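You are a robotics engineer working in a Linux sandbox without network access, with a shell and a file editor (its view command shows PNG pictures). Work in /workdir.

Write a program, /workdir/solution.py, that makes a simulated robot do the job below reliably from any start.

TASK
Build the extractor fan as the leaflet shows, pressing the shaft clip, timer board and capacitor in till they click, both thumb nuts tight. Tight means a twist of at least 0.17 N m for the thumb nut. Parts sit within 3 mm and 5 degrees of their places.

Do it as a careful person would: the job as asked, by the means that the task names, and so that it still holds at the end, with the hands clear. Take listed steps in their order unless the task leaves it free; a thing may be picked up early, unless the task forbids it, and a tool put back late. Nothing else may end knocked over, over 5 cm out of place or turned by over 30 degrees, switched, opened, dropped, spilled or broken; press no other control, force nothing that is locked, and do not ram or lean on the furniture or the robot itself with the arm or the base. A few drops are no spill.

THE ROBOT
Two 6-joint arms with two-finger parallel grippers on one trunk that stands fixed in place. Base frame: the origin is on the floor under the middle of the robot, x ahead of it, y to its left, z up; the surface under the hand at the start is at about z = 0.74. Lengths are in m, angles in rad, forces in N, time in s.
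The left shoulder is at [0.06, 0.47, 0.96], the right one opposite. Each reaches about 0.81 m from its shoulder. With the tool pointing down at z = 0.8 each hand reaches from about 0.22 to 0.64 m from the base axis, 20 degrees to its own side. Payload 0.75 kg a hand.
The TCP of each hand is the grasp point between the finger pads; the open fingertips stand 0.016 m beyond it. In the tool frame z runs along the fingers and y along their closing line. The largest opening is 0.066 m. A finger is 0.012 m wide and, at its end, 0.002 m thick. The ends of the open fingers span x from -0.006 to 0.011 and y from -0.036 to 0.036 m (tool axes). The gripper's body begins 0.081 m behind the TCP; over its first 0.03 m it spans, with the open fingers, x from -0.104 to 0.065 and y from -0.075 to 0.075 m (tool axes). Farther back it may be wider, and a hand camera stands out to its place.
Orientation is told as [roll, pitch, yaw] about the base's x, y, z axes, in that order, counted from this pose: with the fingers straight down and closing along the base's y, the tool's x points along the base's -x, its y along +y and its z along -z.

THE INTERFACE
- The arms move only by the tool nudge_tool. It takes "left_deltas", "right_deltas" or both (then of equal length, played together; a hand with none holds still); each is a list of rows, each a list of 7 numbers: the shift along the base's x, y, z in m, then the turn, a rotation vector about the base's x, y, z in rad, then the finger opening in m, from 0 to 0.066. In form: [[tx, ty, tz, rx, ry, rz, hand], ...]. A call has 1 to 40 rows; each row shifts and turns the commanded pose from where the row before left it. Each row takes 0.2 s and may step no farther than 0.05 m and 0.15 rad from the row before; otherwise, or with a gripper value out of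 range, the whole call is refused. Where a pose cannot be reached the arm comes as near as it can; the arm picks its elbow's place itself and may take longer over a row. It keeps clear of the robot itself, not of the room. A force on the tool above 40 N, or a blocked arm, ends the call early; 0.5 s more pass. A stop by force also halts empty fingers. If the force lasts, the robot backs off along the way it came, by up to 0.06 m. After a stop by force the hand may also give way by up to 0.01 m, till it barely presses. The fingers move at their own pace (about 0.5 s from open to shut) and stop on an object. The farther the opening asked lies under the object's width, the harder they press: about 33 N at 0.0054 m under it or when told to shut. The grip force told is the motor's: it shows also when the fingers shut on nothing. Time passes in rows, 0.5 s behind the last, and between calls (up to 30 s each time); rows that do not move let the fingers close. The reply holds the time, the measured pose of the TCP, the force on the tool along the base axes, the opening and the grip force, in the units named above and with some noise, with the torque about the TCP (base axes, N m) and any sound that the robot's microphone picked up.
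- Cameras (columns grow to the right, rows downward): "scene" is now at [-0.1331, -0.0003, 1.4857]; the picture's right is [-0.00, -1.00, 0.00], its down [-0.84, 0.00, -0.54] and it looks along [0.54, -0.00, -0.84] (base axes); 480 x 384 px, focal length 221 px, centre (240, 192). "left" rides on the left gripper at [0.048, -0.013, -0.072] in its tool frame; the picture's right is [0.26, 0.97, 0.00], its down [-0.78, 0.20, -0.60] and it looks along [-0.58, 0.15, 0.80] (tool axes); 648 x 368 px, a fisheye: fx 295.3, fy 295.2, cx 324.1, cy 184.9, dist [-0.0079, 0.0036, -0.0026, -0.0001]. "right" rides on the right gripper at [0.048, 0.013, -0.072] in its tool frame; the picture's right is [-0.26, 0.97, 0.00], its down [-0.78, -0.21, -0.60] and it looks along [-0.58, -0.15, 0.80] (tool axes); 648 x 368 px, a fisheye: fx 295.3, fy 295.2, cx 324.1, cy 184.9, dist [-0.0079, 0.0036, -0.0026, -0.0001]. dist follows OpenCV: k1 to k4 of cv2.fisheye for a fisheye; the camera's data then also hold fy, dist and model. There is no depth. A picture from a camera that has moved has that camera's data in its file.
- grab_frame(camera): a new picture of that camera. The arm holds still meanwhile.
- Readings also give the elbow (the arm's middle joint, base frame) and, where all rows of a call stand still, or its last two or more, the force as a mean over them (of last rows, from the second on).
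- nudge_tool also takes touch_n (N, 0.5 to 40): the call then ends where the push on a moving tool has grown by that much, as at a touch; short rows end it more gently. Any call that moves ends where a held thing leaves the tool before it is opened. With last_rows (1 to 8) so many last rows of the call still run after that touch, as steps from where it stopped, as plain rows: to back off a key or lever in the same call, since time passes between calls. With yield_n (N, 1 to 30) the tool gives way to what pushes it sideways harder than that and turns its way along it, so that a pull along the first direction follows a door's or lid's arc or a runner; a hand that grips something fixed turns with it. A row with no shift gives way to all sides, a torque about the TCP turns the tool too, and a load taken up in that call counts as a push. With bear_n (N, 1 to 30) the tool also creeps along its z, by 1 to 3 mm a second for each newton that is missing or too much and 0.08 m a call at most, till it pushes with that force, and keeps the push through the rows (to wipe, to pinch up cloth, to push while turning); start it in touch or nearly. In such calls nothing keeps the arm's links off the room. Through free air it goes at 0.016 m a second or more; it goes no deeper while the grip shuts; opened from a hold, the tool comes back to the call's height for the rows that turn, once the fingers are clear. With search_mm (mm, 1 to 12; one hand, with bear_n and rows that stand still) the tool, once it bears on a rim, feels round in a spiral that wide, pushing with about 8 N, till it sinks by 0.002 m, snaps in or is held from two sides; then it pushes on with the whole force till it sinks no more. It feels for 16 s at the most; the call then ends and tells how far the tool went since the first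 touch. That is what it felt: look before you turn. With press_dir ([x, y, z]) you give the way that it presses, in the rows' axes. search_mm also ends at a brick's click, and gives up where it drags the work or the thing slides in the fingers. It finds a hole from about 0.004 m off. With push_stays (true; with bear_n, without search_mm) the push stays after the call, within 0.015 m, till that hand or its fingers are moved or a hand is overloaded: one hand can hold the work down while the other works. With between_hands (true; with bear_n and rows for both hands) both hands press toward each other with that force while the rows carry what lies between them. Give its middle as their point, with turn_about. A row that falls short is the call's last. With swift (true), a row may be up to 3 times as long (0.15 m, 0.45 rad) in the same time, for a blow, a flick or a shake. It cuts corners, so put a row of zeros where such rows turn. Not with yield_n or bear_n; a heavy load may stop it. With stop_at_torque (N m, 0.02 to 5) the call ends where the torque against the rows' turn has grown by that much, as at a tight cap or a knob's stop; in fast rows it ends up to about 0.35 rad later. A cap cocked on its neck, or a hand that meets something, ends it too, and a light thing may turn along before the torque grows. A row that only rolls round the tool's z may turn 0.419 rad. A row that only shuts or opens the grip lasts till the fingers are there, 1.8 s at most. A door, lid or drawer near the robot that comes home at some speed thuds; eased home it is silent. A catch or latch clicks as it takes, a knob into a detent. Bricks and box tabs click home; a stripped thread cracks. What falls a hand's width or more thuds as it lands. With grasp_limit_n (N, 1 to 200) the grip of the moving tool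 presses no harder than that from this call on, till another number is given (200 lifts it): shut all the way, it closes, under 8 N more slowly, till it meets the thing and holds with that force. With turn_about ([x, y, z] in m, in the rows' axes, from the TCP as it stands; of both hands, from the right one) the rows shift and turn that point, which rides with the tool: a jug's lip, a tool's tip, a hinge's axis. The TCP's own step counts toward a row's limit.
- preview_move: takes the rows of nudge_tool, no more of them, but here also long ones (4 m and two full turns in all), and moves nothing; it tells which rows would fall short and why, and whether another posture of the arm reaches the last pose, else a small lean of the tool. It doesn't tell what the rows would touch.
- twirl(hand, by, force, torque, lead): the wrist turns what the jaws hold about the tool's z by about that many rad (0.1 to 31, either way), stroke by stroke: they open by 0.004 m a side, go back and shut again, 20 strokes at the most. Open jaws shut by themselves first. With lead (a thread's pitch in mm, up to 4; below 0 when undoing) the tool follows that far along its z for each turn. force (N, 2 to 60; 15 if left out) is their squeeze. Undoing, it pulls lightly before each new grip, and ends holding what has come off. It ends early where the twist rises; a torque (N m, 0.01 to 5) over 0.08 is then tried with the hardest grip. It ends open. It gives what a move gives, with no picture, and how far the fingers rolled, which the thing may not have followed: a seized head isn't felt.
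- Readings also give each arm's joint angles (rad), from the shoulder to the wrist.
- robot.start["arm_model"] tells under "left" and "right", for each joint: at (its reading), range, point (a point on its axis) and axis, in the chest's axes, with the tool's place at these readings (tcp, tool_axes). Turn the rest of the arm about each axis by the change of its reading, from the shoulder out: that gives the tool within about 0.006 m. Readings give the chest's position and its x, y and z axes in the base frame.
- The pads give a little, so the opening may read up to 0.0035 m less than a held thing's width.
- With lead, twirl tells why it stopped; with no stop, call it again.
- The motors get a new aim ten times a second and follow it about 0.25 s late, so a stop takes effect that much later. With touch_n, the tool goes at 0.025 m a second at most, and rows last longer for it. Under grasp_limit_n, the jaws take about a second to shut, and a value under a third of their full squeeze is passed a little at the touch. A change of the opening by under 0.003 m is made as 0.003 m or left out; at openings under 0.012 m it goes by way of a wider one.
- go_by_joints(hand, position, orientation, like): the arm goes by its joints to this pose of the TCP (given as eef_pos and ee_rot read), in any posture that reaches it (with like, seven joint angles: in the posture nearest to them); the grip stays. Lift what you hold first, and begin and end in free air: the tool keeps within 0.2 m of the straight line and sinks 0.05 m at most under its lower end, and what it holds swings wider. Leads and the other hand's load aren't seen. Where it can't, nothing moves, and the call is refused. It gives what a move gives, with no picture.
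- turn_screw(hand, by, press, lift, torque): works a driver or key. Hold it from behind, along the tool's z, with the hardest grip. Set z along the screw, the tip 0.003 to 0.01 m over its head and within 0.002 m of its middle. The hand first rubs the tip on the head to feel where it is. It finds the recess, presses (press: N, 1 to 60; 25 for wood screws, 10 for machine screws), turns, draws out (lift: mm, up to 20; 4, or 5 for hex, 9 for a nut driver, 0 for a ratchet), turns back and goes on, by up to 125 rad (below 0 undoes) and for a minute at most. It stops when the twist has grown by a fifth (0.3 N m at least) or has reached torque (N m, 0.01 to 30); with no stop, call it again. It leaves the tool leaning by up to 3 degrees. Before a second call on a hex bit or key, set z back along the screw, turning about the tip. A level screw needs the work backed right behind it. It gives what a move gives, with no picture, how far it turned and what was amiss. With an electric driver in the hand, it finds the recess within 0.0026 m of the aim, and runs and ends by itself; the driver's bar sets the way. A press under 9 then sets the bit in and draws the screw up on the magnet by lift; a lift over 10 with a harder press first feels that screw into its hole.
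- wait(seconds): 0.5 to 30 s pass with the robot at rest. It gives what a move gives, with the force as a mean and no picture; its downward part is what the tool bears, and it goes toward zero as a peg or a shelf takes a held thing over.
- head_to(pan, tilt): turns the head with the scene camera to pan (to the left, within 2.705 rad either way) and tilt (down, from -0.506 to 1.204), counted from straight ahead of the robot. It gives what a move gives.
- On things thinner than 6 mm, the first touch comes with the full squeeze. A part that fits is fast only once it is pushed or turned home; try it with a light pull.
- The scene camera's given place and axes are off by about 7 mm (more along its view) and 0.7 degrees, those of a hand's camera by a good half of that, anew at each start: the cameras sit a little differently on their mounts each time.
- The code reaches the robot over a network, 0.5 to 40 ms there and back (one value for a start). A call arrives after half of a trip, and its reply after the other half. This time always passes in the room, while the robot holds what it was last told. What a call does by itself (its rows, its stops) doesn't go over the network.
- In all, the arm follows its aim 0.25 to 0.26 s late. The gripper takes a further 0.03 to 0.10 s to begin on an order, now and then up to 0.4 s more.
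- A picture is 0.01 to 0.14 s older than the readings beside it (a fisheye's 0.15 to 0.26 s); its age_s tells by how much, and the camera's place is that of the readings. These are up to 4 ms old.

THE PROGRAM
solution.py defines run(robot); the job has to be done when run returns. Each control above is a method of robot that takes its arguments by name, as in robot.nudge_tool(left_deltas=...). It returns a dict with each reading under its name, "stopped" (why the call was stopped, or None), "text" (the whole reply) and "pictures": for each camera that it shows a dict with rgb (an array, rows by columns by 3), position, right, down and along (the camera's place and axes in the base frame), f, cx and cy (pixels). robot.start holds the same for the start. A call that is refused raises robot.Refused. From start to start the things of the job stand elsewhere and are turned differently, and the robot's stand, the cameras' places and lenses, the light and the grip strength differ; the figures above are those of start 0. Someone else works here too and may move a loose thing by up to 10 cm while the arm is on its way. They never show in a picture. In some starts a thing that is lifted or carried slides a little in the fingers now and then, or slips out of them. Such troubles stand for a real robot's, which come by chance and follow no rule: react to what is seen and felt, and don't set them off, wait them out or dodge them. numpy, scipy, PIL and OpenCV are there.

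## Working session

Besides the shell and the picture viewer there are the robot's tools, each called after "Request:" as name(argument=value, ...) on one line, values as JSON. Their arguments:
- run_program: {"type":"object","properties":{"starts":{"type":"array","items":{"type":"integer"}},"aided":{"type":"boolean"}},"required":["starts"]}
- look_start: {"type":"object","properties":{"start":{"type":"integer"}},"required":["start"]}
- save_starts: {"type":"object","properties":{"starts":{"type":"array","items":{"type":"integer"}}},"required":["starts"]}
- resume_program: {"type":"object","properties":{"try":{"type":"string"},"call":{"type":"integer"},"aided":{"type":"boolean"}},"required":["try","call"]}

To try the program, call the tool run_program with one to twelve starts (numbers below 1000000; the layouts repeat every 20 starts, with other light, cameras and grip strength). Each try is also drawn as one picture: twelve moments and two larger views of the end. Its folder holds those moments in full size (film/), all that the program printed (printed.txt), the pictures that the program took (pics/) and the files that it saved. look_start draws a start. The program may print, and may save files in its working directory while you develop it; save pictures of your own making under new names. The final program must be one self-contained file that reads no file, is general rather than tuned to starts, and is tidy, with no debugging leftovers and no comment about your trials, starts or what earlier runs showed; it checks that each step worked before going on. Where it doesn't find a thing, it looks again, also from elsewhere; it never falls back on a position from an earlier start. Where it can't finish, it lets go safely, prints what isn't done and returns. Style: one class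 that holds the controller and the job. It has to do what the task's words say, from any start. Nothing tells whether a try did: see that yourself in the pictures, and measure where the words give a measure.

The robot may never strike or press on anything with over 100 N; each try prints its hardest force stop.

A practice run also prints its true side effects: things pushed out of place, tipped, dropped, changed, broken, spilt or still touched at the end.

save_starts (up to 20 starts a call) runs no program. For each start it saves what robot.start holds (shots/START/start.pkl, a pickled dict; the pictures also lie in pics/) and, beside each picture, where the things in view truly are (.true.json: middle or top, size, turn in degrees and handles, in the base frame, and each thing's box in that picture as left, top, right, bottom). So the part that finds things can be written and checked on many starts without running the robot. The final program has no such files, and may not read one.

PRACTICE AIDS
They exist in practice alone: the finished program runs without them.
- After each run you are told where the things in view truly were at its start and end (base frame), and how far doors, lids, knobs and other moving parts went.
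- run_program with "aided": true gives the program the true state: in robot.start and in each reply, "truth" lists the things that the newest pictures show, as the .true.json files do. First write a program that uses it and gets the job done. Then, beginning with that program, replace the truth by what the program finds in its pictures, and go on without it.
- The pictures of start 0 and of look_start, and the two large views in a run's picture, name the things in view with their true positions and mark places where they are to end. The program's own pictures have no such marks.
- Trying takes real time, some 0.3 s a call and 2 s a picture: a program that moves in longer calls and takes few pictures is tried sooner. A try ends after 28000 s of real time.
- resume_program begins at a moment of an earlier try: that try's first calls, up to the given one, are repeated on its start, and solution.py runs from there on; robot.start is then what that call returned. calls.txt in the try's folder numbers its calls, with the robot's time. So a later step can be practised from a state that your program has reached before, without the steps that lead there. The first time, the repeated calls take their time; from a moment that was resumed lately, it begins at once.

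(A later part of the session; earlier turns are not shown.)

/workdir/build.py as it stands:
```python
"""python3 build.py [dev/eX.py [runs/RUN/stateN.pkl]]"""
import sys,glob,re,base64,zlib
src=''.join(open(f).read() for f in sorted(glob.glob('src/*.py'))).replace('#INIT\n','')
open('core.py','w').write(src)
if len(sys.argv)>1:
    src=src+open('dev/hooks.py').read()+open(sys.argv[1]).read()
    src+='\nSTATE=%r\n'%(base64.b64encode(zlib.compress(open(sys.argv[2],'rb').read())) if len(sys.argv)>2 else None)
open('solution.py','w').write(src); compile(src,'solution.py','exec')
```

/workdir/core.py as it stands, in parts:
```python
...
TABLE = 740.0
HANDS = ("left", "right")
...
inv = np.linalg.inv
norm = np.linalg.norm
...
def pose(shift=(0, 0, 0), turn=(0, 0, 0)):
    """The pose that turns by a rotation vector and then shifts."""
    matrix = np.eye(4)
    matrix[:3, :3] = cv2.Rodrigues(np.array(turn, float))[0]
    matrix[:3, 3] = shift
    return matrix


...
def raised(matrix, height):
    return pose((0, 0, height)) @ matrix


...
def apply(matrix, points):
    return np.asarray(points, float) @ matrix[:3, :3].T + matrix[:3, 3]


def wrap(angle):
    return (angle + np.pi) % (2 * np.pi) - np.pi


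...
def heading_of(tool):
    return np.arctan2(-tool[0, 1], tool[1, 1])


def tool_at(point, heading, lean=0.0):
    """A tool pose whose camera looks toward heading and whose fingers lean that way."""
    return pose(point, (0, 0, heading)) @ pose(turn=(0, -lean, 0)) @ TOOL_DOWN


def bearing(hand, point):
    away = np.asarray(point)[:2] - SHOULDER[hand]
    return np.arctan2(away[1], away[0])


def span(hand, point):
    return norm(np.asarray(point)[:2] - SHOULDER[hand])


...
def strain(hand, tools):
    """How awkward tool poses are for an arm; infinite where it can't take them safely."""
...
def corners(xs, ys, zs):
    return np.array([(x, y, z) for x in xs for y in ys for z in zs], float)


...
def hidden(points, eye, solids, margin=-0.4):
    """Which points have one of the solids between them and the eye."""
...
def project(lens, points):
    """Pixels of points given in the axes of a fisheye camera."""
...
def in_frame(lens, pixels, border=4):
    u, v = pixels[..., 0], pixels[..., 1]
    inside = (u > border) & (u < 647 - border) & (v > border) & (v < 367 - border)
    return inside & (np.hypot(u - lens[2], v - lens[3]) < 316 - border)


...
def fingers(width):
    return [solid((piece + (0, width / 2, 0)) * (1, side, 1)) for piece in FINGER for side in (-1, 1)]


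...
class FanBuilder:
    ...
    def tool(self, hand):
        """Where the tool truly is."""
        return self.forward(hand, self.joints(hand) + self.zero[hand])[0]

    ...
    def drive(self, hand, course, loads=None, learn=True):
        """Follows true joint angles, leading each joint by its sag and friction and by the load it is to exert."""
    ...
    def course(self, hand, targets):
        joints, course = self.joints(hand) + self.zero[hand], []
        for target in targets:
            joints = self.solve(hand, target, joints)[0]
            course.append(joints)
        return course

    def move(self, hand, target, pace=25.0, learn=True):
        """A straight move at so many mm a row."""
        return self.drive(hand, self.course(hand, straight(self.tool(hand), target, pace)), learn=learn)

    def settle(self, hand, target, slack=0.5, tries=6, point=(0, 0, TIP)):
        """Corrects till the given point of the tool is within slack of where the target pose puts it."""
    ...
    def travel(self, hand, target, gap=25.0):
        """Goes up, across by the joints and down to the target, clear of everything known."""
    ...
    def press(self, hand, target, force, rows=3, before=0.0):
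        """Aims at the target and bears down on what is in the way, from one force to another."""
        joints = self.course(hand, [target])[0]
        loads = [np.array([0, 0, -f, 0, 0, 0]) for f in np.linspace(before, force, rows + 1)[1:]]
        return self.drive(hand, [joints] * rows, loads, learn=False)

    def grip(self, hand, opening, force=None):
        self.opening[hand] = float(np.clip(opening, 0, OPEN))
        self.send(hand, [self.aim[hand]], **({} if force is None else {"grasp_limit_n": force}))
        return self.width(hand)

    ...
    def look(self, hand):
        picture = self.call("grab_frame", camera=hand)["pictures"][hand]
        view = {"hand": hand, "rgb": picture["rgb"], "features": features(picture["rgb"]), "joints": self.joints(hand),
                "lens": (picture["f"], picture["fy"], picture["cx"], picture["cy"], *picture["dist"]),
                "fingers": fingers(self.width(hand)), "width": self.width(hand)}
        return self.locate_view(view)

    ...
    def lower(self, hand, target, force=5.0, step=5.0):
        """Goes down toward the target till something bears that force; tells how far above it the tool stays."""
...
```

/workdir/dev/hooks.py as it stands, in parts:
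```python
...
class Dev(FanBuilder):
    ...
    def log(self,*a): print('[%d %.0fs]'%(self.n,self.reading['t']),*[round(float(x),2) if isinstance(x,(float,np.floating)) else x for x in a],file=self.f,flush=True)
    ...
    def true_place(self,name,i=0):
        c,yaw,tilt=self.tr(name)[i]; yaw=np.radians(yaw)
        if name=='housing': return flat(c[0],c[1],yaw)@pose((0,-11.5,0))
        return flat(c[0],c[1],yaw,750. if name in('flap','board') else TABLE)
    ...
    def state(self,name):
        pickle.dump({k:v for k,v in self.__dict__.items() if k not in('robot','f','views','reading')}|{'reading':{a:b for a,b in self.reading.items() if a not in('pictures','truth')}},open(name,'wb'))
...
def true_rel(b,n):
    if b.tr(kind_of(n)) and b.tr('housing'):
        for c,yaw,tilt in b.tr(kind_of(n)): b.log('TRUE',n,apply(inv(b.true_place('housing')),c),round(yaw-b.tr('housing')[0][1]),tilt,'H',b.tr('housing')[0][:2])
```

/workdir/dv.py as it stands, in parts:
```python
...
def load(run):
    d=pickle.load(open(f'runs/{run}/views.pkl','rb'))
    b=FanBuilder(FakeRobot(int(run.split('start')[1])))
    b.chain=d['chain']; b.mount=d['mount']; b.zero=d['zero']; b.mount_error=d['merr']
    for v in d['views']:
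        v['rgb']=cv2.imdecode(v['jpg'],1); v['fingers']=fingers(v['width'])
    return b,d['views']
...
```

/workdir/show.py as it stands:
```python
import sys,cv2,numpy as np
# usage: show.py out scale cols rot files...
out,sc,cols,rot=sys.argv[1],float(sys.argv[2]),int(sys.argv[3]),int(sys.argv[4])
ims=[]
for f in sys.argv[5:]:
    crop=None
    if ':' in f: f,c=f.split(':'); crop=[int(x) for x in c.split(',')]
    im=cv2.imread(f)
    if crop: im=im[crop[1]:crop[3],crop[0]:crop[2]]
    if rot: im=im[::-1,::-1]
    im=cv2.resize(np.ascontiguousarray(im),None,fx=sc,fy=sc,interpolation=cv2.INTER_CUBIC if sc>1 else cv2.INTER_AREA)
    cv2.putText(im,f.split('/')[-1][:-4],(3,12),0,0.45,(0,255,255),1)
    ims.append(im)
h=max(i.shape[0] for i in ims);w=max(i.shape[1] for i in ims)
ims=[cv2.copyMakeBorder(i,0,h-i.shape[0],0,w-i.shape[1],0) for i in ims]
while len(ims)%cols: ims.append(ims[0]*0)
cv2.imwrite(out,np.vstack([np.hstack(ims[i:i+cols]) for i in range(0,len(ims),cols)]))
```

```bash
cd /workdir && cut -c1-150 runs/013_start12/out.txt
```

```text
[569 824s] range [[-3.05  3.05]
 [-1.82  1.22]
 [ 0.03  3.11]
 [-3.05  3.05]
 [-1.83  2.2 ]
 [-3.05  3.05]]
[572 830s] spot nut 1 [-0.19 -0.67 -0.28] [-0. -0.  0.] found 24 match 0.40
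[572 830s] TRUE nut 1 [74.65 60.15 84.  ] -151 0 H (array([376.,  71., 782.]), 101.0)
[572 830s] TRUE nut 1 [  41.92 -234.01    7.  ] -50 0 H (array([376.,  71., 782.]), 101.0)
[576 835s] w 22.8 32.7 [0.06, 0.0, 0.05] [ 0.18 -1.02 18.74]
[577 842s] turn 4.4 0.82 [-0.15, -0.03, 0.04] [-0.88, 1.46, -0.11] [ 0.23 -0.58 18.57]
[580 851s] spot nut 1 [-0.09 -0.85 -0.33] [-0.01 -0.01  0.  ] found 24 match 0.39
[580 851s] TRUE nut 1 [74.65 60.15 83.  ] -42 0 H (array([376.,  70., 782.]), 101.0)
[580 851s] TRUE nut 1 [  42.91 -234.2     7.  ] -50 0 H (array([376.,  70., 782.]), 101.0)
[583 855s] w 22.8 33.3 [-0.04, -0.07, 0.04] [-0.25  0.22 18.9 ]
[584 862s] turn 8.8 -0.78 [0.1, -0.07, 0.02] [-0.37, 0.14, -2.53] [-0.06  0.1  18.69]
[587 871s] spot nut 1 [-0.8  -0.36 -0.16] [-0.01 -0.    0.  ] found 23 match 0.39
[587 871s] TRUE nut 1 [74.65 60.15 83.  ] 66 0 H (array([375.,  70., 782.]), 101.0)
[587 871s] TRUE nut 1 [  42.72 -235.18    7.  ] -50 0 H (array([375.,  70., 782.]), 101.0)
[591 876s] w 22.8 32.9 [0.05, 0.06, 0.0] [ 0.88 -0.57 18.54]
[592 883s] turn 13.2 -2.82 [0.06, -0.04, 0.03] [-2.21, 1.99, 2.1] [-1.28 -0.04 18.23]
[595 892s] spot nut 1 [-1.31 -1.03 -0.33] [-0.01 -0.    0.  ] found 21 match 0.35
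[595 892s] TRUE nut 1 [74.51 59.05 82.  ] -187 0 H (array([374.,  70., 782.]), 102.0)
[595 892s] TRUE nut 1 [  38.2  -236.87    7.  ] -51 0 H (array([374.,  70., 782.]), 102.0)
[599 897s] w 22.8 33.1 [-0.04, 0.05, -0.07] [-0.1   0.04 18.39]
[600 904s] turn 17.6 5.07 [0.09, 0.03, 0.05] [-0.35, 0.41, -0.06] [ 1.03  2.28 18.46]
[603 913s] spot nut 1 [-0.61  1.15 -0.02] [-0.01 -0.    0.  ] found 22 match 0.37
[603 913s] TRUE nut 1 [74.65 60.15 82.  ] -77 0 H (array([373.,  71., 782.]), 101.0)
[603 913s] TRUE nut 1 [  41.35 -236.96    7.  ] -50 0 H (array([373.,  71., 782.]), 101.0)
[605 916s] w 22.8 33.0 [-0.04, 0.05, -0.01] [ 0.38  0.03 19.11]
[606 923s] turn 22.0 4.67 [-0.21, -0.02, 0.05] [-0.58, 0.31, -0.18] [ 1.32  0.02 18.6 ]
[609 932s] spot nut 1 [-0.56 -1.2  -0.42] [-0.01 -0.    0.  ] found 23 match 0.39
[609 932s] TRUE nut 1 [75.7  59.82 81.  ] 32 0 H (array([373.,  70., 782.]), 102.0)
[609 932s] TRUE nut 1 [  37.99 -237.85    7.  ] -51 0 H (array([373.,  70., 782.]), 102.0)
[613 937s] w 22.4 32.6 [-0.02, 0.14, -0.05] [-0.68  0.03 18.62]
[614 944s] turn 26.4 7.34 [-0.22, -0.14, 0.04] [0.27, 0.14, -1.2] [-0.11  2.94 18.39]
[617 953s] spot nut 1 [-3.66 -0.83 -0.38] [-0.02 -0.    0.  ] found 24 match 0.41
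[617 953s] TRUE nut 1 [74.72 60.02 80.  ] -214 0 H (array([369.,  70., 782.]), 102.0)
[617 953s] TRUE nut 1 [  37.16 -241.76    7.  ] -51 0 H (array([369.,  70., 782.]), 102.0)
[621 958s] w 22.0 33.4 [0.06, 0.13, 0.0] [ 0.42  0.49 18.91]
[622 965s] turn 30.8 2.57 [-0.09, 0.06, 0.03] [-0.35, -0.23, 0.62] [ 1.27 -1.15 18.51]
[625 974s] spot nut 1 [-0.73 -2.61 -0.66] [-0.01 -0.01  0.  ] found 20 match 0.33
[625 974s] TRUE nut 1 [74.72 60.02 80.  ] -104 0 H (array([369.,  68., 782.]), 102.0)
[625 974s] TRUE nut 1 [  39.11 -242.18    7.  ] -51 0 H (array([369.,  68., 782.]), 102.0)
[629 979s] w 22.0 33.3 [-0.02, -0.05, 0.02] [ 0.37 -0.21 19.2 ]
[630 980s] turn 31.0 3.01 [0.07, 0.06, 0.05] [0.0, 0.72, -0.39] [-0.11 -0.12 19.42]
[631 981s] turn 31.2 -0.03 [0.09, 0.09, 0.08] [0.08, 0.66, -0.05] [-0.02 -0.22 19.42]
[632 982s] turn 31.4 0.94 [0.13, 0.12, 0.05] [-0.24, 0.42, -0.28] [ 0.09 -0.32 19.42]
[633 984s] turn 31.6 -0.09 [0.13, 0.11, 0.02] [-0.37, 0.52, 0.16] [ 0.19 -0.42 19.43]
[634 985s] turn 31.8 2.89 [0.1, 0.07, 0.05] [-0.27, 0.91, -0.23] [ 0.29 -0.61 19.32]
[635 986s] turn 32.0 1.85 [-0.16, 0.0, 0.07] [0.32, 0.0, 0.02] [-0.01 -0.21 19.31]
[636 988s] turn 32.2 -4.12 [0.14, -0.07, 0.1] [0.05, 0.62, 1.01] [-0.1  -0.5  19.31]
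[637 989s] turn 32.4 5.87 [-0.2, 0.02, 0.06] [0.48, -0.69, -0.22] [-0.21 -0.41 19.31]
[638 990s] turn 32.6 -3.01 [0.22, 0.0, 0.02] [-1.28, 0.02, 0.72] [-0.59 -0.4  19.31]
[639 992s] turn 32.8 3.0 [0.18, -0.02, 0.07] [-0.87, 0.57, 0.38] [-0.5  -0.4  19.21]
[640 993s] turn 33.0 -0.95 [0.13, -0.07, 0.06] [-0.55, 0.66, -0.07] [-0.6  -0.4  19.21]
[641 994s] turn 33.2 -1.92 [0.14, -0.04, 0.03] [-0.98, 0.56, 0.03] [-0.7  -0.5  19.21]
[642 996s] turn 33.4 -2.88 [0.07, -0.04, 0.04] [-1.45, 1.0, -0.13] [-0.7 -0.5 19.2]
[643 997s] turn 33.6 2.13 [-0.06, 0.15, 0.06] [-0.25, 0.06, -0.09] [-0.79  0.1  19.2 ]
[644 998s] turn 33.8 1.12 [-0.12, 0.0, 0.01] [-1.31, 0.58, 1.08] [-0.9   0.1  19.09]
[645 1000s] turn 34.0 -2.94 [0.05, -0.08, 0.05] [-1.66, -0.23, 6.11] [-1.3  -0.01 18.9 ]
[646 1001s] turn 34.2 0.02 [-0.12, -0.21, 0.06] [-2.91, 1.65, 1.23] [-1.5   0.09 18.88]
[647 1002s] turn 34.4 0.94 [-0.17, -0.12, 0.1] [-1.59, 1.11, 0.01] [-1.6   0.39 18.88]
[648 1004s] turn 34.6 1.86 [-0.13, -0.14, 0.1] [-0.72, 0.49, -0.06] [-0.99  1.09 18.87]
[649 1005s] turn 34.8 -2.23 [-0.14, -0.13, 0.07] [-1.85, 2.03, 0.57] [-0.89  1.39 18.77]
[650 1006s] turn 35.0 1.71 [0.02, -0.01, 0.03] [-0.37, 0.49, -0.08] [-0.89  1.19 18.77]
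[651 1008s] turn 35.2 1.45 [-0.06, -0.09, 0.1] [-0.96, 0.71, -0.09] [-0.79  1.58 18.77]
[654 1016s] spot nut 1 [ 0.17 -0.55 -0.32] [-0.01 -0.    0.  ] found 20 match 0.33
[654 1016s] TRUE nut 1 [74.65 60.15 79.  ] 7 0 H (array([369.,  69., 782.]), 101.0)
[654 1016s] TRUE nut 1 [  42.55 -241.26    7.  ] -50 0 H (array([369.,  69., 782.]), 101.0)
[655 1018s] w 21.7 32.8 [-0.07, -0.08, -0.05] [ 0.3  -0.19 18.82]
[656 1019s] turn 35.4 1.02 [-0.14, -0.14, 0.06] [-1.67, 1.8, 0.03] [-0.2   0.49 18.81]
[657 1021s] turn 35.6 2.0 [-0.17, -0.16, 0.02] [-2.7, 3.5, 2.01] [-0.3   0.59 18.69]
[658 1022s] turn 35.8 0.93 [0.07, 0.03, 0.08] [0.0, -0.22, -0.29] [-0.4   0.49 18.69]
[659 1023s] turn 36.0 -3.13 [0.18, 0.05, 0.03] [0.29, -0.52, -0.07] [-0.4   0.39 18.7 ]
[660 1024s] turn 36.2 0.87 [0.2, 0.09, 0.07] [0.46, -0.2, 1.38] [-0.21 -0.51 18.72]
[661 1026s] turn 36.4 -3.12 [0.11, -0.09, 0.07] [0.56, -0.06, -0.21] [-0.29 -0.2  18.81]
[662 1027s] turn 36.6 -2.08 [0.07, -0.11, 0.06] [-0.09, 1.29, -0.31] [-0.58  0.01 18.8 ]
[663 1028s] turn 36.8 -2.08 [0.18, -0.11, 0.02] [-0.18, 0.91, -0.02] [-0.48  0.3  18.5 ]
[664 1030s] turn 37.0 8.93 [-0.07, 0.04, 0.05] [-0.45, 1.18, 0.14] [-0.29  0.6  18.5 ]
[665 1031s] turn 37.2 0.02 [0.09, -0.14, 0.05] [-0.65, 1.83, -0.39] [-0.48  0.6  18.49]
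[666 1032s] turn 37.4 -5.84 [0.01, -0.06, 0.03] [-1.0, 1.64, -0.02] [-0.88  0.51 19.57]
[667 1034s] turn 37.6 -6.77 [0.07, 0.0, 0.04] [0.25, -0.24, 0.22] [-1.19 -0.29 19.48]
[668 1035s] turn 37.8 4.16 [0.0, -0.11, 0.08] [0.27, 0.24, 0.12] [-0.79  0.5  18.88]
[669 1036s] turn 38.0 0.25 [0.08, -0.1, 0.17] [-0.21, 1.54, 0.11] [-1.08  1.2  19.06]
[670 1038s] turn 38.1 2.24 [-0.07, -0.15, 0.14] [0.3, 0.25, 0.22] [-0.98  1.2  18.97]
[671 1039s] turn 38.2 3.22 [0.06, -0.04, 0.18] [0.74, 0.26, 0.16] [-0.98  1.   18.97]
[672 1040s] turn 38.3 9.15 [0.08, 0.09, 0.17] [0.83, -1.07, 0.55] [-0.88  1.1  18.67]
[673 1041s] turn 38.4 7.08 [0.04, 0.15, 0.14] [0.88, -0.44, -0.07] [-0.68  1.1  18.59]
[674 1042s] turn 38.5 11.08 [-0.06, -0.11, 0.27] [-0.54, 2.29, -0.13] [-0.78  1.49 18.57]
[675 1043s] turn 38.6 10.05 [0.05, 0.05, 0.29] [-0.32, 0.84, -0.06] [ 0.12  1.09 18.67]
[676 1044s] turn 38.7 6.0 [0.12, 0.13, 0.22] [2.22, -2.25, -1.95] [ 0.12  1.48 18.68]
[677 1045s] turn 38.8 8.96 [-0.18, -0.15, 0.23] [0.53, 0.31, -0.02] [ 0.02  1.59 18.78]
[678 1046s] turn 38.9 12.93 [-0.16, -0.13, 0.24] [0.37, 1.39, 0.07] [-0.18  2.29 18.56]
[679 1048s] turn 39.0 8.87 [0.07, 0.06, 0.19] [0.39, -0.33, 0.07] [-0.08  2.08 18.57]
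[680 1049s] turn 39.1 5.82 [-0.01, -0.08, 0.21] [0.05, 1.36, -0.01] [-0.28  1.79 18.58]
[681 1050s] turn 39.2 7.82 [0.1, 0.1, 0.21] [-0.3, 1.39, 0.23] [ 0.41  1.27 18.89]
[682 1051s] turn 39.3 4.79 [0.06, 0.01, 0.18] [0.8, 0.01, 0.13] [ 0.41  1.18 18.89]
[683 1052s] turn 39.4 7.77 [0.16, 0.03, 0.14] [0.2, -0.17, 0.1] [ 0.41  1.08 18.79]
[684 1053s] turn 39.5 5.75 [0.02, 0.01, 0.18] [0.31, -0.11, 0.09] [ 0.4   1.07 18.79]
[685 1054s] turn 39.6 9.55 [0.03, -0.04, 0.18] [0.67, -0.54, 0.15] [ 0.3   1.07 18.79]
[688 1063s] spot nut 1 [-1.09 -1.24 -0.38] [-0.01  0.    0.  ] found 24 match 0.40
[688 1063s] TRUE nut 1 [75.66 60.29 79.  ] -185 0 H (array([287.,  45., 782.]), 45.0)
[688 1063s] TRUE nut 1 [ 308.3  -135.58    7.  ] 6 0 H (array([287.,  45., 782.]), 45.0)
[692 1068s] w 22.0 33.4 [-0.01, -0.07, 0.03] [ 0.31 -0.49 18.88]
[693 1070s] turn 39.8 9.85 [0.08, 0.17, 0.17] [0.16, 0.54, -3.04] [ 0.76 -0.28 19.  ]
[694 1071s] turn 39.9 8.83 [-0.16, -0.11, 0.19] [1.03, -1.11, -3.13] [ 0.76 -0.08 18.9 ]
[695 1072s] turn 40.0 3.81 [-0.02, -0.11, 0.22] [0.73, 0.85, -3.09] [ 0.57  0.03 19.  ]
[696 1073s] turn 40.1 9.79 [-0.19, -0.11, 0.21] [-0.05, 0.94, -3.26] [ 0.48  0.03 19.29]
[697 1074s] turn 40.2 8.77 [0.05, 0.0, 0.25] [0.76, -0.26, -3.15] [ 0.67  0.22 19.29]
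[698 1075s] turn 40.3 6.74 [0.09, 0.03, 0.29] [1.65, -1.38, -2.92] [ 0.68  0.23 19.28]
[699 1076s] turn 40.4 12.71 [0.02, 0.0, 0.28] [1.33, -0.07, -2.86] [ 0.67  0.13 19.28]
[700 1077s] turn 40.5 4.75 [0.02, -0.03, 0.24] [2.35, -1.38, -3.27] [ 0.97 -0.67 19.21]
[701 1078s] turn 40.6 11.72 [-0.1, -0.02, 0.25] [0.73, -0.68, 0.2] [ 0.98 -0.07 19.3 ]
[702 1080s] turn 40.7 -1.4 [0.09, 0.01, 0.06] [-0.12, 0.21, 4.34] [-2.34 -0.16 19.36]
[703 1081s]   !! nudge_tool stopped in row 3 (left hand): the held thing left the tool; the commanded pose is now the measured one ['stopped in row 3 
[703 1081s] turn 40.8 -1.45 [-0.02, 0.02, 0.06] [-1.82, 1.32, 2.21] [-2.14 -0.16 17.85]
[704 1082s] turn 40.9 -0.4 [0.03, 0.04, 0.04] [1.34, -2.0, -1.04] [-0.53  0.23 17.17]
[705 1083s] turn 41.0 -5.34 [0.04, 0.01, 0.04] [1.15, -2.01, -0.9] [-0.14 -0.38 18.29]
[706 1084s] turn 41.1 -2.41 [0.02, 0.02, 0.02] [0.29, -1.12, -1.06] [-0.53  0.43 18.07]
[707 1085s] turn 41.2 -0.31 [0.02, 0.0, 0.03] [1.0, -1.87, -1.19] [ 0.06 -0.78 18.  ]
[708 1086s] turn 41.3 1.6 [-0.02, 0.02, 0.07] [-0.07, -0.21, -1.19] [-0.72  0.93 18.35]
[709 1087s] turn 41.4 -1.31 [0.03, -0.01, -0.01] [1.34, -1.42, -0.86] [ 0.06 -0.08 18.  ]
[710 1088s] turn 41.5 4.71 [-0.05, 0.0, 0.02] [-0.37, 0.98, -0.35] [-0.34 -0.08 18.78]
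[711 1090s] turn 41.6 -2.21 [-0.01, -0.01, 0.06] [0.49, -0.66, -0.04] [-0.14 -0.77 18.8 ]
[712 1091s] turn 41.7 -1.19 [-0.01, 0.0, 0.05] [1.04, -1.33, -0.26] [-0.14 -0.67 18.8 ]
[713 1092s] turn 41.8 -3.2 [0.0, 0.04, 0.05] [0.86, -1.72, 0.37] [-0.24 -0.58 18.59]
[714 1093s] turn 41.9 -0.12 [-0.01, 0.0, 0.05] [0.07, -0.12, -0.37] [-0.43  0.03 18.58]
[715 1094s] turn 42.0 1.8 [0.0, 0.04, 0.05] [1.33, -1.69, 0.07] [ 0.66 -1.09 18.32]
[716 1095s] turn 42.1 1.92 [-0.01, -0.01, 0.02] [0.19, -0.09, -0.94] [-0.82  1.13 18.35]
[717 1096s] turn 42.2 4.83 [0.05, 0.04, 0.02] [0.76, -1.03, -0.62] [ 0.36 -0.39 18.3 ]
[718 1097s] turn 42.3 1.9 [0.01, 0.02, 0.02] [0.28, -0.03, -0.68] [-0.13 -0.38 18.29]
[719 1098s] turn 42.4 3.84 [0.0, 0.01, 0.06] [1.38, -2.16, -1.07] [ 0.36 -0.19 18.7 ]
[720 1100s] turn 42.5 6.89 [-0.03, 0.0, 0.03] [-0.22, 0.65, 0.08] [ 0.16  0.01 18.68]
[721 1101s] turn 42.6 1.87 [0.05, 0.03, 0.04] [0.9, -1.11, -0.27] [-0.23 -0.58 18.3 ]
[722 1102s] turn 42.7 1.84 [0.04, 0.03, 0.02] [-0.09, 0.2, -0.13] [ 0.56 -0.49 18.3 ]
[723 1103s] turn 42.8 2.85 [0.02, 0.0, 0.01] [0.26, -0.51, -0.2] [-0.33 -0.37 18.5 ]
[724 1104s] turn 42.9 2.84 [0.01, 0.03, 0.05] [-1.63, 1.75, 0.28] [ 0.26  0.01 18.59]
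[725 1105s] turn 43.0 3.82 [-0.04, -0.04, 0.03] [0.23, -0.07, 2.32] [ 0.57 -0.59 18.8 ]
[726 1106s] turn 43.1 -1.2 [-0.02, -0.03, 0.01] [0.0, -0.84, -0.31] [-0.53  0.13 18.47]
[727 1107s] turn 43.2 0.77 [0.02, 0.01, 0.06] [0.2, 0.14, 0.49] [-0.03  0.21 18.5 ]
[728 1108s] turn 43.3 3.73 [0.03, -0.01, 0.01] [-1.7, 2.14, 2.27] [-0.83  0.33 18.07]
[729 1110s] turn 43.4 -3.3 [0.0, 0.0, 0.03] [-0.9, 2.36, 0.48] [-0.72  0.52 17.97]
[730 1111s] turn 43.5 0.68 [0.04, 0.08, 0.05] [-1.18, 1.42, 0.25] [-0.43  0.51 17.97]
[731 1112s] turn 43.6 3.64 [-0.01, 0.0, 0.05] [-0.75, 1.73, -0.48] [-0.53  0.91 17.96]
[732 1113s] turn 43.7 1.59 [0.01, 0.03, 0.04] [-0.09, 0.59, 0.18] [-0.43  1.01 17.96]
[733 1114s] turn 43.8 2.61 [0.03, 0.01, 0.06] [0.7, -0.25, -0.38] [ 0.06  0.61 18.08]
[734 1115s] turn 43.9 4.62 [-0.02, -0.01, 0.04] [0.08, -0.14, -1.04] [-0.43 -0.28 17.98]
[735 1116s] turn 44.0 7.44 [0.03, 0.04, 0.01] [1.68, -2.08, -0.35] [ 0.06  0.01 17.79]
[738 1125s] spot nut 1 [-4.66  1.34  0.34] [-0.   -0.01 -0.  ] found 10 match 0.16
[738 1125s] TRUE nut 1 [74.95 59.58 79.  ] 130 0 H (array([302.,  73., 782.]), 45.0)
[738 1125s] TRUE nut 1 [ 277.89 -144.77    7.  ] 6 0 H (array([302.,  73., 782.]), 45.0)
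[742 1130s] w 0.0 26.5 [0.0, -0.05, -0.01] [ 0.9  -0.41 17.78]
[743 1131s] turn 44.2 0.86 [0.02, -0.01, 0.02] [-0.38, 0.22, -1.0] [ 0.06 -0.08 18.19]
[744 1133s] turn 44.4 5.83 [-0.04, -0.03, 0.05] [-0.05, -0.21, -0.5] [ 0.06  0.81 18.38]
[745 1134s] turn 44.6 -0.23 [-0.03, 0.0, 0.04] [-0.92, 0.93, -0.8] [-0.24  0.22 18.49]
[746 1135s] turn 44.8 7.71 [-0.02, 0.01, 0.05] [-1.1, 1.32, 0.27] [-0.14  0.32 19.27]
[747 1137s] turn 45.0 6.69 [0.05, 0.03, 0.05] [0.55, -1.07, 0.01] [ 0.16 -0.28 18.2 ]
[748 1138s] turn 45.2 9.65 [-0.02, -0.01, 0.04] [0.1, -0.49, -0.81] [ 0.65  0.21 18.2 ]
[749 1139s] turn 45.4 8.62 [0.0, 0.03, 0.06] [-0.36, 1.22, -0.62] [ 0.26  0.62 18.49]
[750 1141s] turn 45.6 4.65 [0.0, 0.0, 0.04] [-1.78, 1.75, 0.34] [ 0.26 -0.28 18.98]
[751 1142s] turn 45.8 7.66 [-0.03, -0.01, 0.0] [0.88, -1.17, -0.44] [ 1.06 -0.29 18.9 ]
[752 1143s] turn 46.0 8.73 [0.01, -0.01, 0.05] [0.98, -0.91, -0.31] [ 0.37 -0.08 18.79]
[753 1144s] turn 46.2 9.74 [-0.02, 0.0, 0.1] [0.52, -0.43, -0.5] [ 0.47  0.51 17.89]
[754 1146s] turn 46.4 8.76 [-0.02, 0.0, 0.04] [-0.27, 0.31, -0.86] [ 0.76  0.51 18.58]
[755 1147s] turn 46.6 2.81 [0.05, 0.0, 0.0] [1.35, -1.75, -0.71] [ 0.06  0.11 17.4 ]
[756 1148s] turn 46.8 1.88 [-0.01, -0.05, 0.03] [-0.47, 0.25, -1.06] [-0.03  0.51 17.68]
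[757 1150s] turn 47.0 4.89 [0.03, -0.02, 0.01] [0.16, 0.45, -0.9] [-0.13  0.52 17.68]
[758 1151s] turn 47.2 4.87 [0.04, 0.02, 0.02] [-0.53, 0.38, -0.69] [-0.13  0.31 17.78]
[759 1152s] turn 47.4 8.84 [-0.03, -0.02, 0.02] [0.22, -0.22, -0.72] [-0.04  0.41 17.78]
[760 1154s] turn 47.6 9.76 [-0.04, 0.03, 0.02] [0.24, -0.45, -0.77] [ 0.86 -0.2  17.91]
[761 1155s] turn 47.8 5.71 [0.0, 0.02, 0.05] [0.23, -0.02, -1.04] [ 1.26  0.19 17.91]
[762 1156s] turn 48.0 10.67 [0.01, -0.01, 0.06] [-0.8, 1.04, -0.81] [ 0.36  0.7  17.98]
[763 1158s] turn 48.2 5.67 [-0.01, 0.03, 0.02] [0.78, -0.41, -0.43] [ 1.06 -0.6  17.62]
[764 1159s] turn 48.4 8.43 [0.0, -0.03, 0.05] [-0.42, 0.93, -0.56] [-0.04  0.11 17.89]
[767 1168s] spot nut 1 [-0.27 -0.21 -0.06] [ 0.  0. -0.] found 4 match 0.07
[767 1168s] TRUE nut 1 [75.66 60.29 79.  ] 130 0 H (array([302.,  79., 782.]), 45.0)
[767 1168s] TRUE nut 1 [ 273.65 -149.01    7.  ] 6 0 H (array([302.,  79., 782.]), 45.0)
[770 1172s] w 0.0 25.8 [-0.03, -0.01, 0.03] [-0.12 -1.23 18.77]
[771 1173s] turn 48.6 4.9 [0.01, 0.04, 0.04] [-1.03, 0.84, -0.22] [-0.64  0.72 18.77]
[772 1174s] turn 48.8 1.83 [0.03, 0.0, 0.02] [-1.46, 1.55, 0.1] [-1.14  0.03 18.77]
[773 1176s] turn 49.0 2.77 [-0.02, -0.04, 0.03] [-0.76, 0.61, -0.27] [ 0.65  0.51 18.59]
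[774 1177s] turn 49.2 5.71 [0.01, -0.04, 0.02] [-1.12, 1.02, -0.4] [-0.74  0.13 18.68]
[775 1178s] turn 49.4 2.67 [-0.01, -0.04, 0.01] [-1.35, 1.91, -0.03] [ 0.06  0.51 18.68]
[776 1180s] turn 49.6 4.69 [0.0, 0.03, 0.08] [-0.52, 0.5, -0.19] [ 0.25 -0.88 18.81]
[777 1181s] turn 49.8 -1.3 [0.05, 0.01, 0.02] [0.23, -0.3, 0.26] [ 0.16 -0.78 18.81]
[778 1182s] turn 50.0 2.62 [-0.02, -0.02, 0.02] [-1.16, 0.96, 0.44] [ 0.26  0.21 18.59]
[779 1184s] turn 50.2 5.65 [-0.03, -0.02, 0.03] [-0.8, 0.37, -0.24] [-0.83  0.83 18.47]
[780 1185s] turn 50.4 4.73 [-0.03, 0.02, 0.03] [-1.44, 1.94, 0.41] [-0.43  0.32 18.48]
[781 1186s] turn 50.6 3.79 [-0.04, 0.0, 0.02] [-1.8, 1.63, 0.44] [-0.63  0.62 17.98]
[782 1188s] turn 50.8 6.76 [0.04, 0.01, 0.04] [-0.21, -0.05, -0.56] [ 0.26  0.61 18.28]
[783 1189s] turn 51.0 2.87 [0.03, 0.05, 0.04] [-0.38, 0.11, -0.81] [ 0.17 -0.08 18.48]
[784 1190s] turn 51.2 7.8 [0.0, 0.0, 0.05] [1.09, -1.4, -0.57] [ 0.46  0.3  18.1 ]
[785 1191s] turn 51.4 8.86 [0.0, 0.0, 0.03] [-0.7, 0.48, -0.9] [ 0.06  0.81 18.08]
[786 1193s] turn 51.6 5.82 [0.04, 0.04, 0.06] [0.48, -0.22, -0.76] [ 0.66 -0.79 18.41]
[787 1194s] turn 51.8 5.8 [0.01, 0.0, 0.04] [1.51, -1.7, -0.49] [-0.33  0.42 16.9 ]
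[788 1195s] turn 52.0 2.8 [-0.03, -0.03, 0.06] [-0.31, 0.9, -0.68] [-0.53  1.61 17.26]
[789 1197s] turn 52.2 3.71 [-0.02, -0.01, -0.03] [-0.21, -0.02, -1.32] [-0.73  0.62 17.28]
[790 1198s] turn 52.4 4.64 [-0.07, 0.01, 0.05] [-0.7, 0.91, -1.17] [-1.03  1.32 17.76]
[791 1199s] turn 52.6 2.67 [0.04, 0.05, 0.09] [-0.72, -0.38, -0.27] [ 0.06 -0.59 17.51]
[792 1201s] turn 52.8 3.44 [-0.03, 0.01, 0.0] [0.56, -0.65, -0.95] [ 0.16  0.2  17.6 ]
[794 1202s] TRUE nut 1 [75.66 60.29 79.  ] 130 0 H (array([302.,  79., 782.]), 45.0)
[796 1203s] TRUE nut 1 [75.66 60.29 79.  ] 130 0 H (array([302.,  79., 782.]), 45.0)
[796 1203s] cpu 3.57
```

```bash
cd /workdir
cat > dev/e6.py <<'EOF'
def experiment(b):
    hand,n='left','nut 1'
    p=b.where[n][:3,3].copy()
    H=b.true_place('housing'); b.where['cover']=H@pose((0,0,46)); b.where['housing']=H
    q=apply(H,(-78,-30,72.3)); hd=bearing('right',q)+0.3
    T=tool_at(q,hd,0.6)@pose((-2,0,-16))
    b.opening['right']=0
    b.travel('right',raised(T,15)); b.look('right')
    b.lower('right',raised(T,-4),4,3)
    b.press('right',b.tool('right'),10); b.log('hold',b.reading['right_mean force'],b.tool('right')[:3,3]-T[:3,3])
    b.state(f'state{b.n}.pkl')
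    def at(spin,dz=0): return tool_at((p[0],p[1],p[2]+19+dz),bearing(hand,p)+spin)
    def tq(): return b.reading[hand+'_torque']
    for k in range(2):
        s=2.2; out=[]
        while s>-2.19:
            b.drive(hand,b.course(hand,[at(s-0.1),at(s-0.2)]),learn=False); s-=0.2
            out.append((round(wrap(heading_of(b.tool(hand))-heading_of(at(s)))*1000),tq()[2]))
            if abs(tq()[2])>0.12: 
                b.look(hand); true_rel(b,n); b.log(s,out[-1],b.reading['right_mean force'],b.reading['left_mean force'])
        b.log(out)
        b.grip(hand,38)
        b.drive(hand,b.course(hand,[at(s) for s in np.linspace(-2.2,2.2,32)])); b.settle(hand,at(2.2),0.5,3); b.log(b.grip(hand,0,200))
    b.grip(hand,38); b.look(hand); true_rel(b,n)
    b.move(hand,raised(b.tool(hand),40)); b.move('right',raised(b.tool('right'),40)); b.look(hand); true_rel(b,n)
EOF
python3 build.py dev/e6.py runs/013_start12/state655.pkl
```

```text
(no output)
```

Request:
resume_program(try="013_start12", call=655, aided=true)

```text
start 12: the program ran to its end; ended at 1172 s after 102 calls; force stops 0; side effects: none; picture: runs/014_start12/film.png
truly, at the start (base frame, m): fan housing middle [0.374, 0.075, 0.782], turned 102.0 degrees; draught flap middle [0.365, -0.104, 0.781], turned -87.0 degrees; rubber motor mount middle [0.471, 0.27, 0.748], turned -172.0 degrees; fan motor middle [0.522, 0.168, 0.763], turned -161.0 degrees; blue impeller middle [0.355, 0.378, 0.75], turned 155.0 degrees; grey inlet ring middle [0.578, 0.362, 0.747], turned -7.0 degrees; round lint filter middle [0.338, -0.283, 0.747], turned -129.0 degrees; grille cover middle [0.51, -0.273, 0.76], turned -75.0 degrees; red shaft clip middle [0.543, -0.004, 0.746], turned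 -178.0 degrees; timer board middle [0.406, -0.102, 0.779], turned -177.0 degrees; capacitor middle [0.571, -0.113, 0.752], turned 86.0 degrees; thumb nut middle [0.408, 0.234, 0.747], turned -38.0 degrees; thumb nut middle [0.609, 0.159, 0.747], turned 51.0 degrees; small slotted holder middle [0.388, -0.103, 0.756], turned -87.0 degrees
truly, at the end (base frame, m): fan housing middle [0.378, 0.095, 0.782], turned 96.0 degrees; draught flap middle [0.363, -0.104, 0.781], turned -87.0 degrees; blue impeller middle [0.294, 0.375, 0.75], turned 154.0 degrees; grey inlet ring middle [0.391, 0.073, 0.797], turned -55.0 degrees; round lint filter middle [0.392, 0.073, 0.8], turned -25.0 degrees; grille cover middle [0.39, 0.096, 0.806], turned -84.0 degrees; timer board middle [0.417, 0.164, 0.775], turned 96.0 degrees; capacitor middle [0.358, 0.153, 0.771], turned 68.0 degrees; thumb nut middle [0.323, 0.165, 0.819], turned -150.0 degrees; thumb nut middle [0.609, 0.159, 0.747], turned 51.0 degrees; small slotted holder middle [0.386, -0.102, 0.756], turned -87.0 degrees; leaflet middle [0.822, 0.067, 0.873], turned -84.0 degrees
```

```bash
cd /workdir && grep -v ' 7\.  \]' runs/014_start12/out.txt | cut -c1-330 | sed 's/H (array//' | head -70
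```

```text
[658 1026s] lower [ 5.46 -1.24  6.52] [-2.58, -5.65, 9.22]
[659 1027s] lower [ 5.89 -0.51  6.31] [0.21, -0.82, 7.26]
[660 1029s] lower [ 6.1  -0.21  6.31] [-0.03, -3.0, 8.54]
[661 1031s] lower [6.2  0.   6.42] [1.38, -1.0, 6.22]
[662 1033s] lower [6.54 0.34 6.45] [2.25, 0.97, 5.92]
[663 1035s] lower [6.19 0.13 6.64] [2.13, 0.54, 4.04]
[664 1037s] lower [ 5.89 -0.41  6.52] [2.11, 0.34, 4.81]
[665 1039s] lower [ 5.79 -0.05  6.56] [0.95, -0.75, 5.64]
[666 1041s] lower [5.9  0.12 6.63] [0.86, -0.12, 5.26]
[667 1043s] lower [5.71 0.1  6.51] [-0.23, 0.33, 5.44]
[668 1045s] lower [5.7  0.12 6.53] [0.57, -0.08, 6.58]
[669 1047s] lower [5.7  0.11 6.62] [2.08, 0.32, 7.56]
[670 1048s] lower [5.71 0.18 6.7 ] [0.67, -0.39, 5.89]
[671 1050s] lower [ 5.58 -0.07  6.75] [1.24, 0.42, 6.22]
[672 1052s] lower [5.61 0.12 6.72] [1.45, -0.42, 5.52]
[673 1054s] lower [ 5.52 -0.01  6.59] [-0.07, -0.25, 7.88]
[674 1056s] lower [5.72 0.19 6.69] [0.08, -2.6, 7.4]
[675 1058s] lower [5.83 0.39 6.68] [1.11, -0.72, 7.6]
[676 1060s] lower [5.62 0.18 6.68] [0.45, 0.36, 7.17]
[677 1062s] lower [5.72 0.38 6.69] [0.21, -0.59, 6.5]
[678 1064s] lower [5.71 0.32 6.92] [1.71, 0.07, 3.06]
[679 1066s] lower [5.62 0.37 6.78] [0.91, 0.04, 5.99]
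[680 1068s] lower [5.61 0.4  6.71] [0.68, -0.01, 6.14]
[681 1070s] lower [5.62 0.38 6.68] [1.1, -0.35, 6.58]
[682 1072s] lower [5.52 0.19 6.79] [1.23, -0.43, 5.5]
[683 1074s] lower [5.6  0.31 6.62] [1.04, 0.85, 8.36]
[684 1075s] lower [5.73 0.48 6.67] [1.66, -0.46, 6.17]
[685 1077s] lower [5.62 0.41 6.61] [0.6, 0.45, 7.32]
[686 1079s] lower [5.24 0.77 6.57] [0.7, 0.02, 7.33]
[687 1081s] lower [5.33 0.81 6.51] [0.61, -0.28, 8.58]
[688 1083s] hold [-0.9, 0.02, 12.21] [5.34 0.92 2.4 ]
[705 1104s] TRUE nut 1 [75.35 59.57 79.  ] -181 0 ([374.,  75., 782.]), 107.0)
[705 1104s] -1.0 (4, 0.13) [-1.01, -1.05, 14.69] [1.65, -0.8, -4.18]
[707 1105s] TRUE nut 1 [75.35 59.57 79.  ] -192 0 ([374.,  75., 782.]), 107.0)
[707 1105s] -1.2 (7, 0.19) [-1.15, -0.22, 15.19] [2.7, -1.88, -5.82]
[709 1106s] TRUE nut 1 [75.35 59.57 79.  ] -203 0 ([374.,  75., 782.]), 107.0)
[709 1106s] -1.4 (4, 0.21) [-1.36, -0.2, 14.41] [2.49, -2.31, -5.26]
[711 1108s] TRUE nut 1 [74.39 59.86 79.  ] -213 0 ([374.,  76., 782.]), 107.0)
[711 1108s] -1.6 (10, 0.23) [-1.33, -1.15, 14.21] [1.88, -0.94, -5.6]
[713 1109s] TRUE nut 1 [74.39 59.86 79.  ] -224 0 ([374.,  76., 782.]), 107.0)
[713 1109s] -1.8 (13, 0.22) [-1.13, -0.79, 14.43] [2.23, -1.35, -4.17]
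[715 1111s] TRUE nut 1 [74.39 59.86 79.  ] -235 0 ([374.,  76., 782.]), 107.0)
[715 1111s] -2.0 (9, 0.27) [-0.58, -1.26, 13.44] [1.62, -0.7, -3.61]
[717 1112s] TRUE nut 1 [75.35 59.57 79.  ] -245 0 ([374.,  76., 782.]), 107.0)
[717 1112s] -2.2 (16, 0.3) [-0.85, -0.51, 13.22] [1.99, -0.62, -2.97]
[717 1112s] [(-1, 0.09), (-2, 0.09), (-1, 0.09), (4, 0.08), (7, 0.12), (-1, 0.08), (-5, 0.09), (-1, 0.05), (-3, 0.07), (-6, 0.08), (-1, 0.09), (2, 0.07), (-4, 0.07), (2, 0.11), (1, 0.11), (4, 0.13), (7, 0.19), (4, 0.21), (10, 0.23), (13, 0.22), (9, 0.27), (16, 0.3)]
[723 1126s] 22.0
[726 1128s] TRUE nut 1 [75.18 59.64 79.  ] -246 0 ([376.,  77., 782.]), 106.0)
[726 1128s] 1.8 (4, 0.16) [0.52, 1.24, 13.21] [-0.25, -1.24, 0.02]
[727 1130s]   !! nudge_tool stopped in row 3 (left hand): the held thing left the tool; the commanded pose is now the measured one ['stopped in row 3 (left hand): the held thing left the tool; the commanded pose is now the measured one']
[746 1155s] [(-5, 0.03), (4, 0.16), (-4, 0.02), (6, 0.06), (3, 0.07), (1, 0.05), (-2, 0.01), (1, 0.03), (-1, 0.03), (5, 0.04), (6, 0.06), (-2, 0.05), (3, 0.04), (2, 0.06), (2, 0.05), (2, 0.08), (2, 0.06), (-1, 0.02), (0, 0.0), (10, 0.03), (4, 0.03), (0, 0.05)]
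[752 1168s] 0.0
[754 1169s] TRUE nut 1 [75.37 58.88 79.  ] -246 0 ([378.,  95., 782.]), 96.0)
[757 1172s] TRUE nut 1 [75.37 58.88 79.  ] -246 0 ([378.,  95., 782.]), 96.0)
[757 1172s] cpu 1.14
```

```bash
cd /workdir
python3 dv.py 010_start12 "(4,6,9,11)" 0.9 2; python3 show.py pics/m2.png 0.4 5 1 $(for i in $(seq 0 19); do echo shots/$i/pics/000_left.png; done)
```

```text
(no output)
```

View /workdir/pics/m.png

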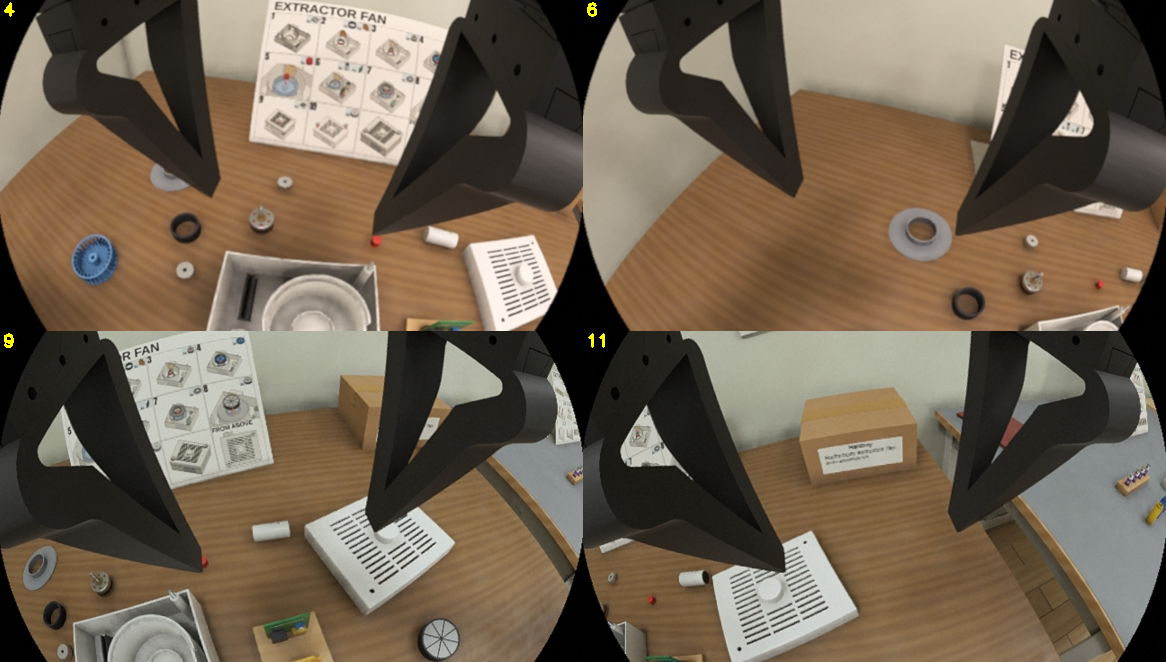

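View /workdir/pics/m2.png

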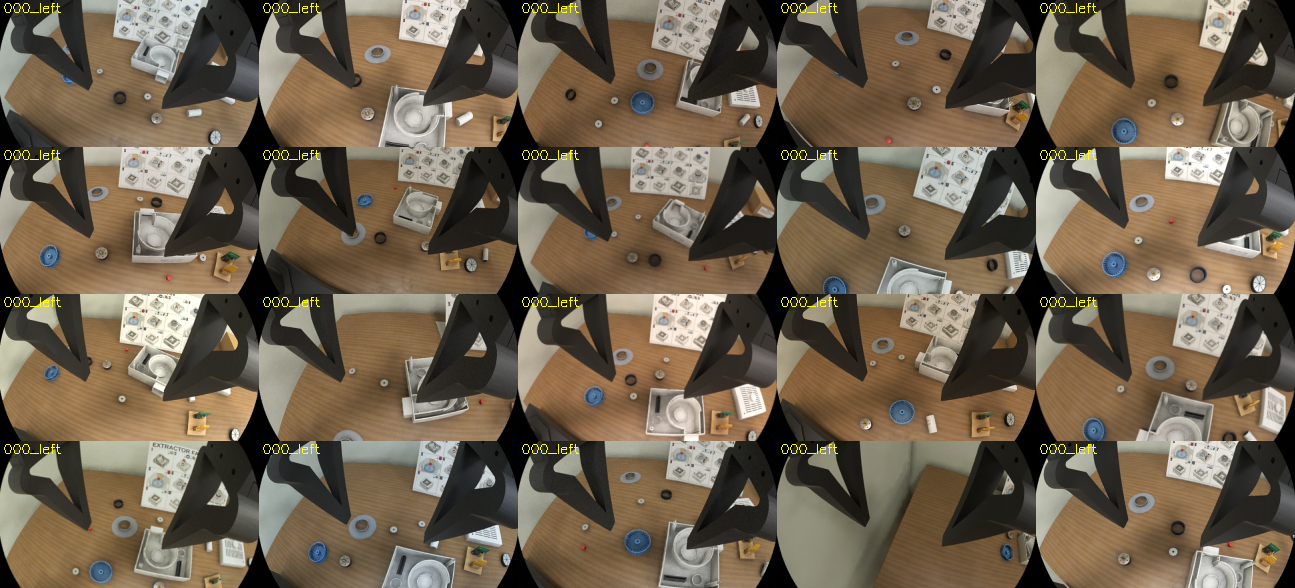

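```bash
cd /workdir && cat > t21.py <<'EOF'
from dv import *
b,V=load('010_start12')
lens={v['hand']:v['lens'] for v in V}
G=corners(np.arange(200,781,20),np.arange(-480,741,20),(TABLE,))
def seen(h,T):
    cam=T@b.mount[h]; eye=cam[:3,3]; ok=np.ones(len(G),bool)
    for d in [(0,0,0),(25,0,0),(-25,0,0),(0,25,0),(0,-25,0),(0,0,30)]:
        P=G+d; ok&=in_frame(lens[h],project(lens[h],apply(inv(cam),P)))&~hidden(apply(inv(T),P),apply(inv(T),eye),fingers(66),1.5)
    return ok&(norm(G[:,:2]-eye[:2],axis=1)<1.05*(eye[2]-TABLE))
S=[(230,190,0,-0.15),(330,140,0,0),(440,170,0,0.15),(540,330,0,0.15),(420,440,0,0),(300,500,0,-0.15),(500,600,0,0.15)]
import itertools
cands=[]
for h in HANDS:
  s=1 if h=='left' else -1
  for x in range(220,580,40):
    for y in range(80,680,60):
      for lean in(-0.3,-0.15,0,0.15):
        T=tool_at((x,s*y,1040),0,lean)
        if strain(h,T[None])[0]<1.2 and span(h,T[:3,3])>220: cands.append((h,x,s*y,lean,seen(h,T)))
cnt=np.zeros(len(G))
for k in range(12):
    w=np.where(cnt==0,1,np.where(cnt==1,0.25,0.02))
    c=max(cands,key=lambda c:w[c[4]].sum()); cnt+=c[4]; print(c[:4],(cnt>0).mean().round(3),(cnt>1).mean().round(3))
print('\n'.join(''.join(str(int(min(x,9))) for x in r[::-1]) for r in cnt.reshape(30,-1)[::-1]))
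EOF
python3 t21.py
```

```text
('left', 420, 200, -0.3) 0.289 0.0
('right', 340, -140, -0.3) 0.501 0.054
('left', 460, 380, -0.15) 0.672 0.14
('right', 420, -320, -0.3) 0.78 0.228
('left', 300, 560, -0.3) 0.855 0.341
('left', 300, 80, -0.3) 0.909 0.459
('right', 460, -140, 0) 0.934 0.581
('left', 460, 560, -0.3) 0.966 0.661
('right', 260, -80, -0.3) 0.977 0.727
('left', 540, 260, 0.15) 0.988 0.788
('right', 540, -200, 0.15) 0.99 0.841
('left', 300, 380, -0.3) 0.99 0.892
11111111112222212222223322221111110000001111222333222222111000
11111111122222211222333322221111100000001111222233333222111110
11111111222222211233333322221111111111101111222233333321111111
11111111222222212333333222221111212222211111222233333321111111
11111111133322113333333222222112322222333223333344333322111222
11111111133333222333333222222233322222233433333334443222222222
11112222334445443444444332223344333333343433333334444322222222
11222222334555433444443322334444333333333443333334443333222222
12222223344554433344443333344554333444444554444334443333222222
12222224444554433344444433344544331133323444444444443332222222
11222224444454433334444433433332223332212333344444543332223333
11222233444454433334443322333332333344313333333334555323333333
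22122233444454333333332223333443333344223333333333455433333332
22233333444544333322333334555543333334223333333333443333333332
22233344455544332222244345555543344445322333333333343222333322
22233344455554222233344345555533344445432444444433333222223322
12333344555543233333343334444422233333334554444433332222222322
23333344556554333333343334444432233344433444454433432222222222
22333344544554444433443333444322133332333344444434322222222222
22333333444554444443332233444432233332333344444433322222222222
22233333444454443222221122233333343332333344444432211222222223
22233333444432222222211233344433455543433444444543332212223333
32233333333222332222233344344444444322212222244433333222333333
33344222322232333344343344465533333332222233333322233322223333
33433332222333344444455455555543333333233333333322222212223343
33333222233333444444455455555544443333433333333332222212223333
23322222233333444444444444444433333334433333333333233322222232
23222222223333444443344444444433333333322233333333333322222221
22222222223333444222233333222222222222222111112222222222222221
22222222222322322222222222222222222211111111111112222222222221
```

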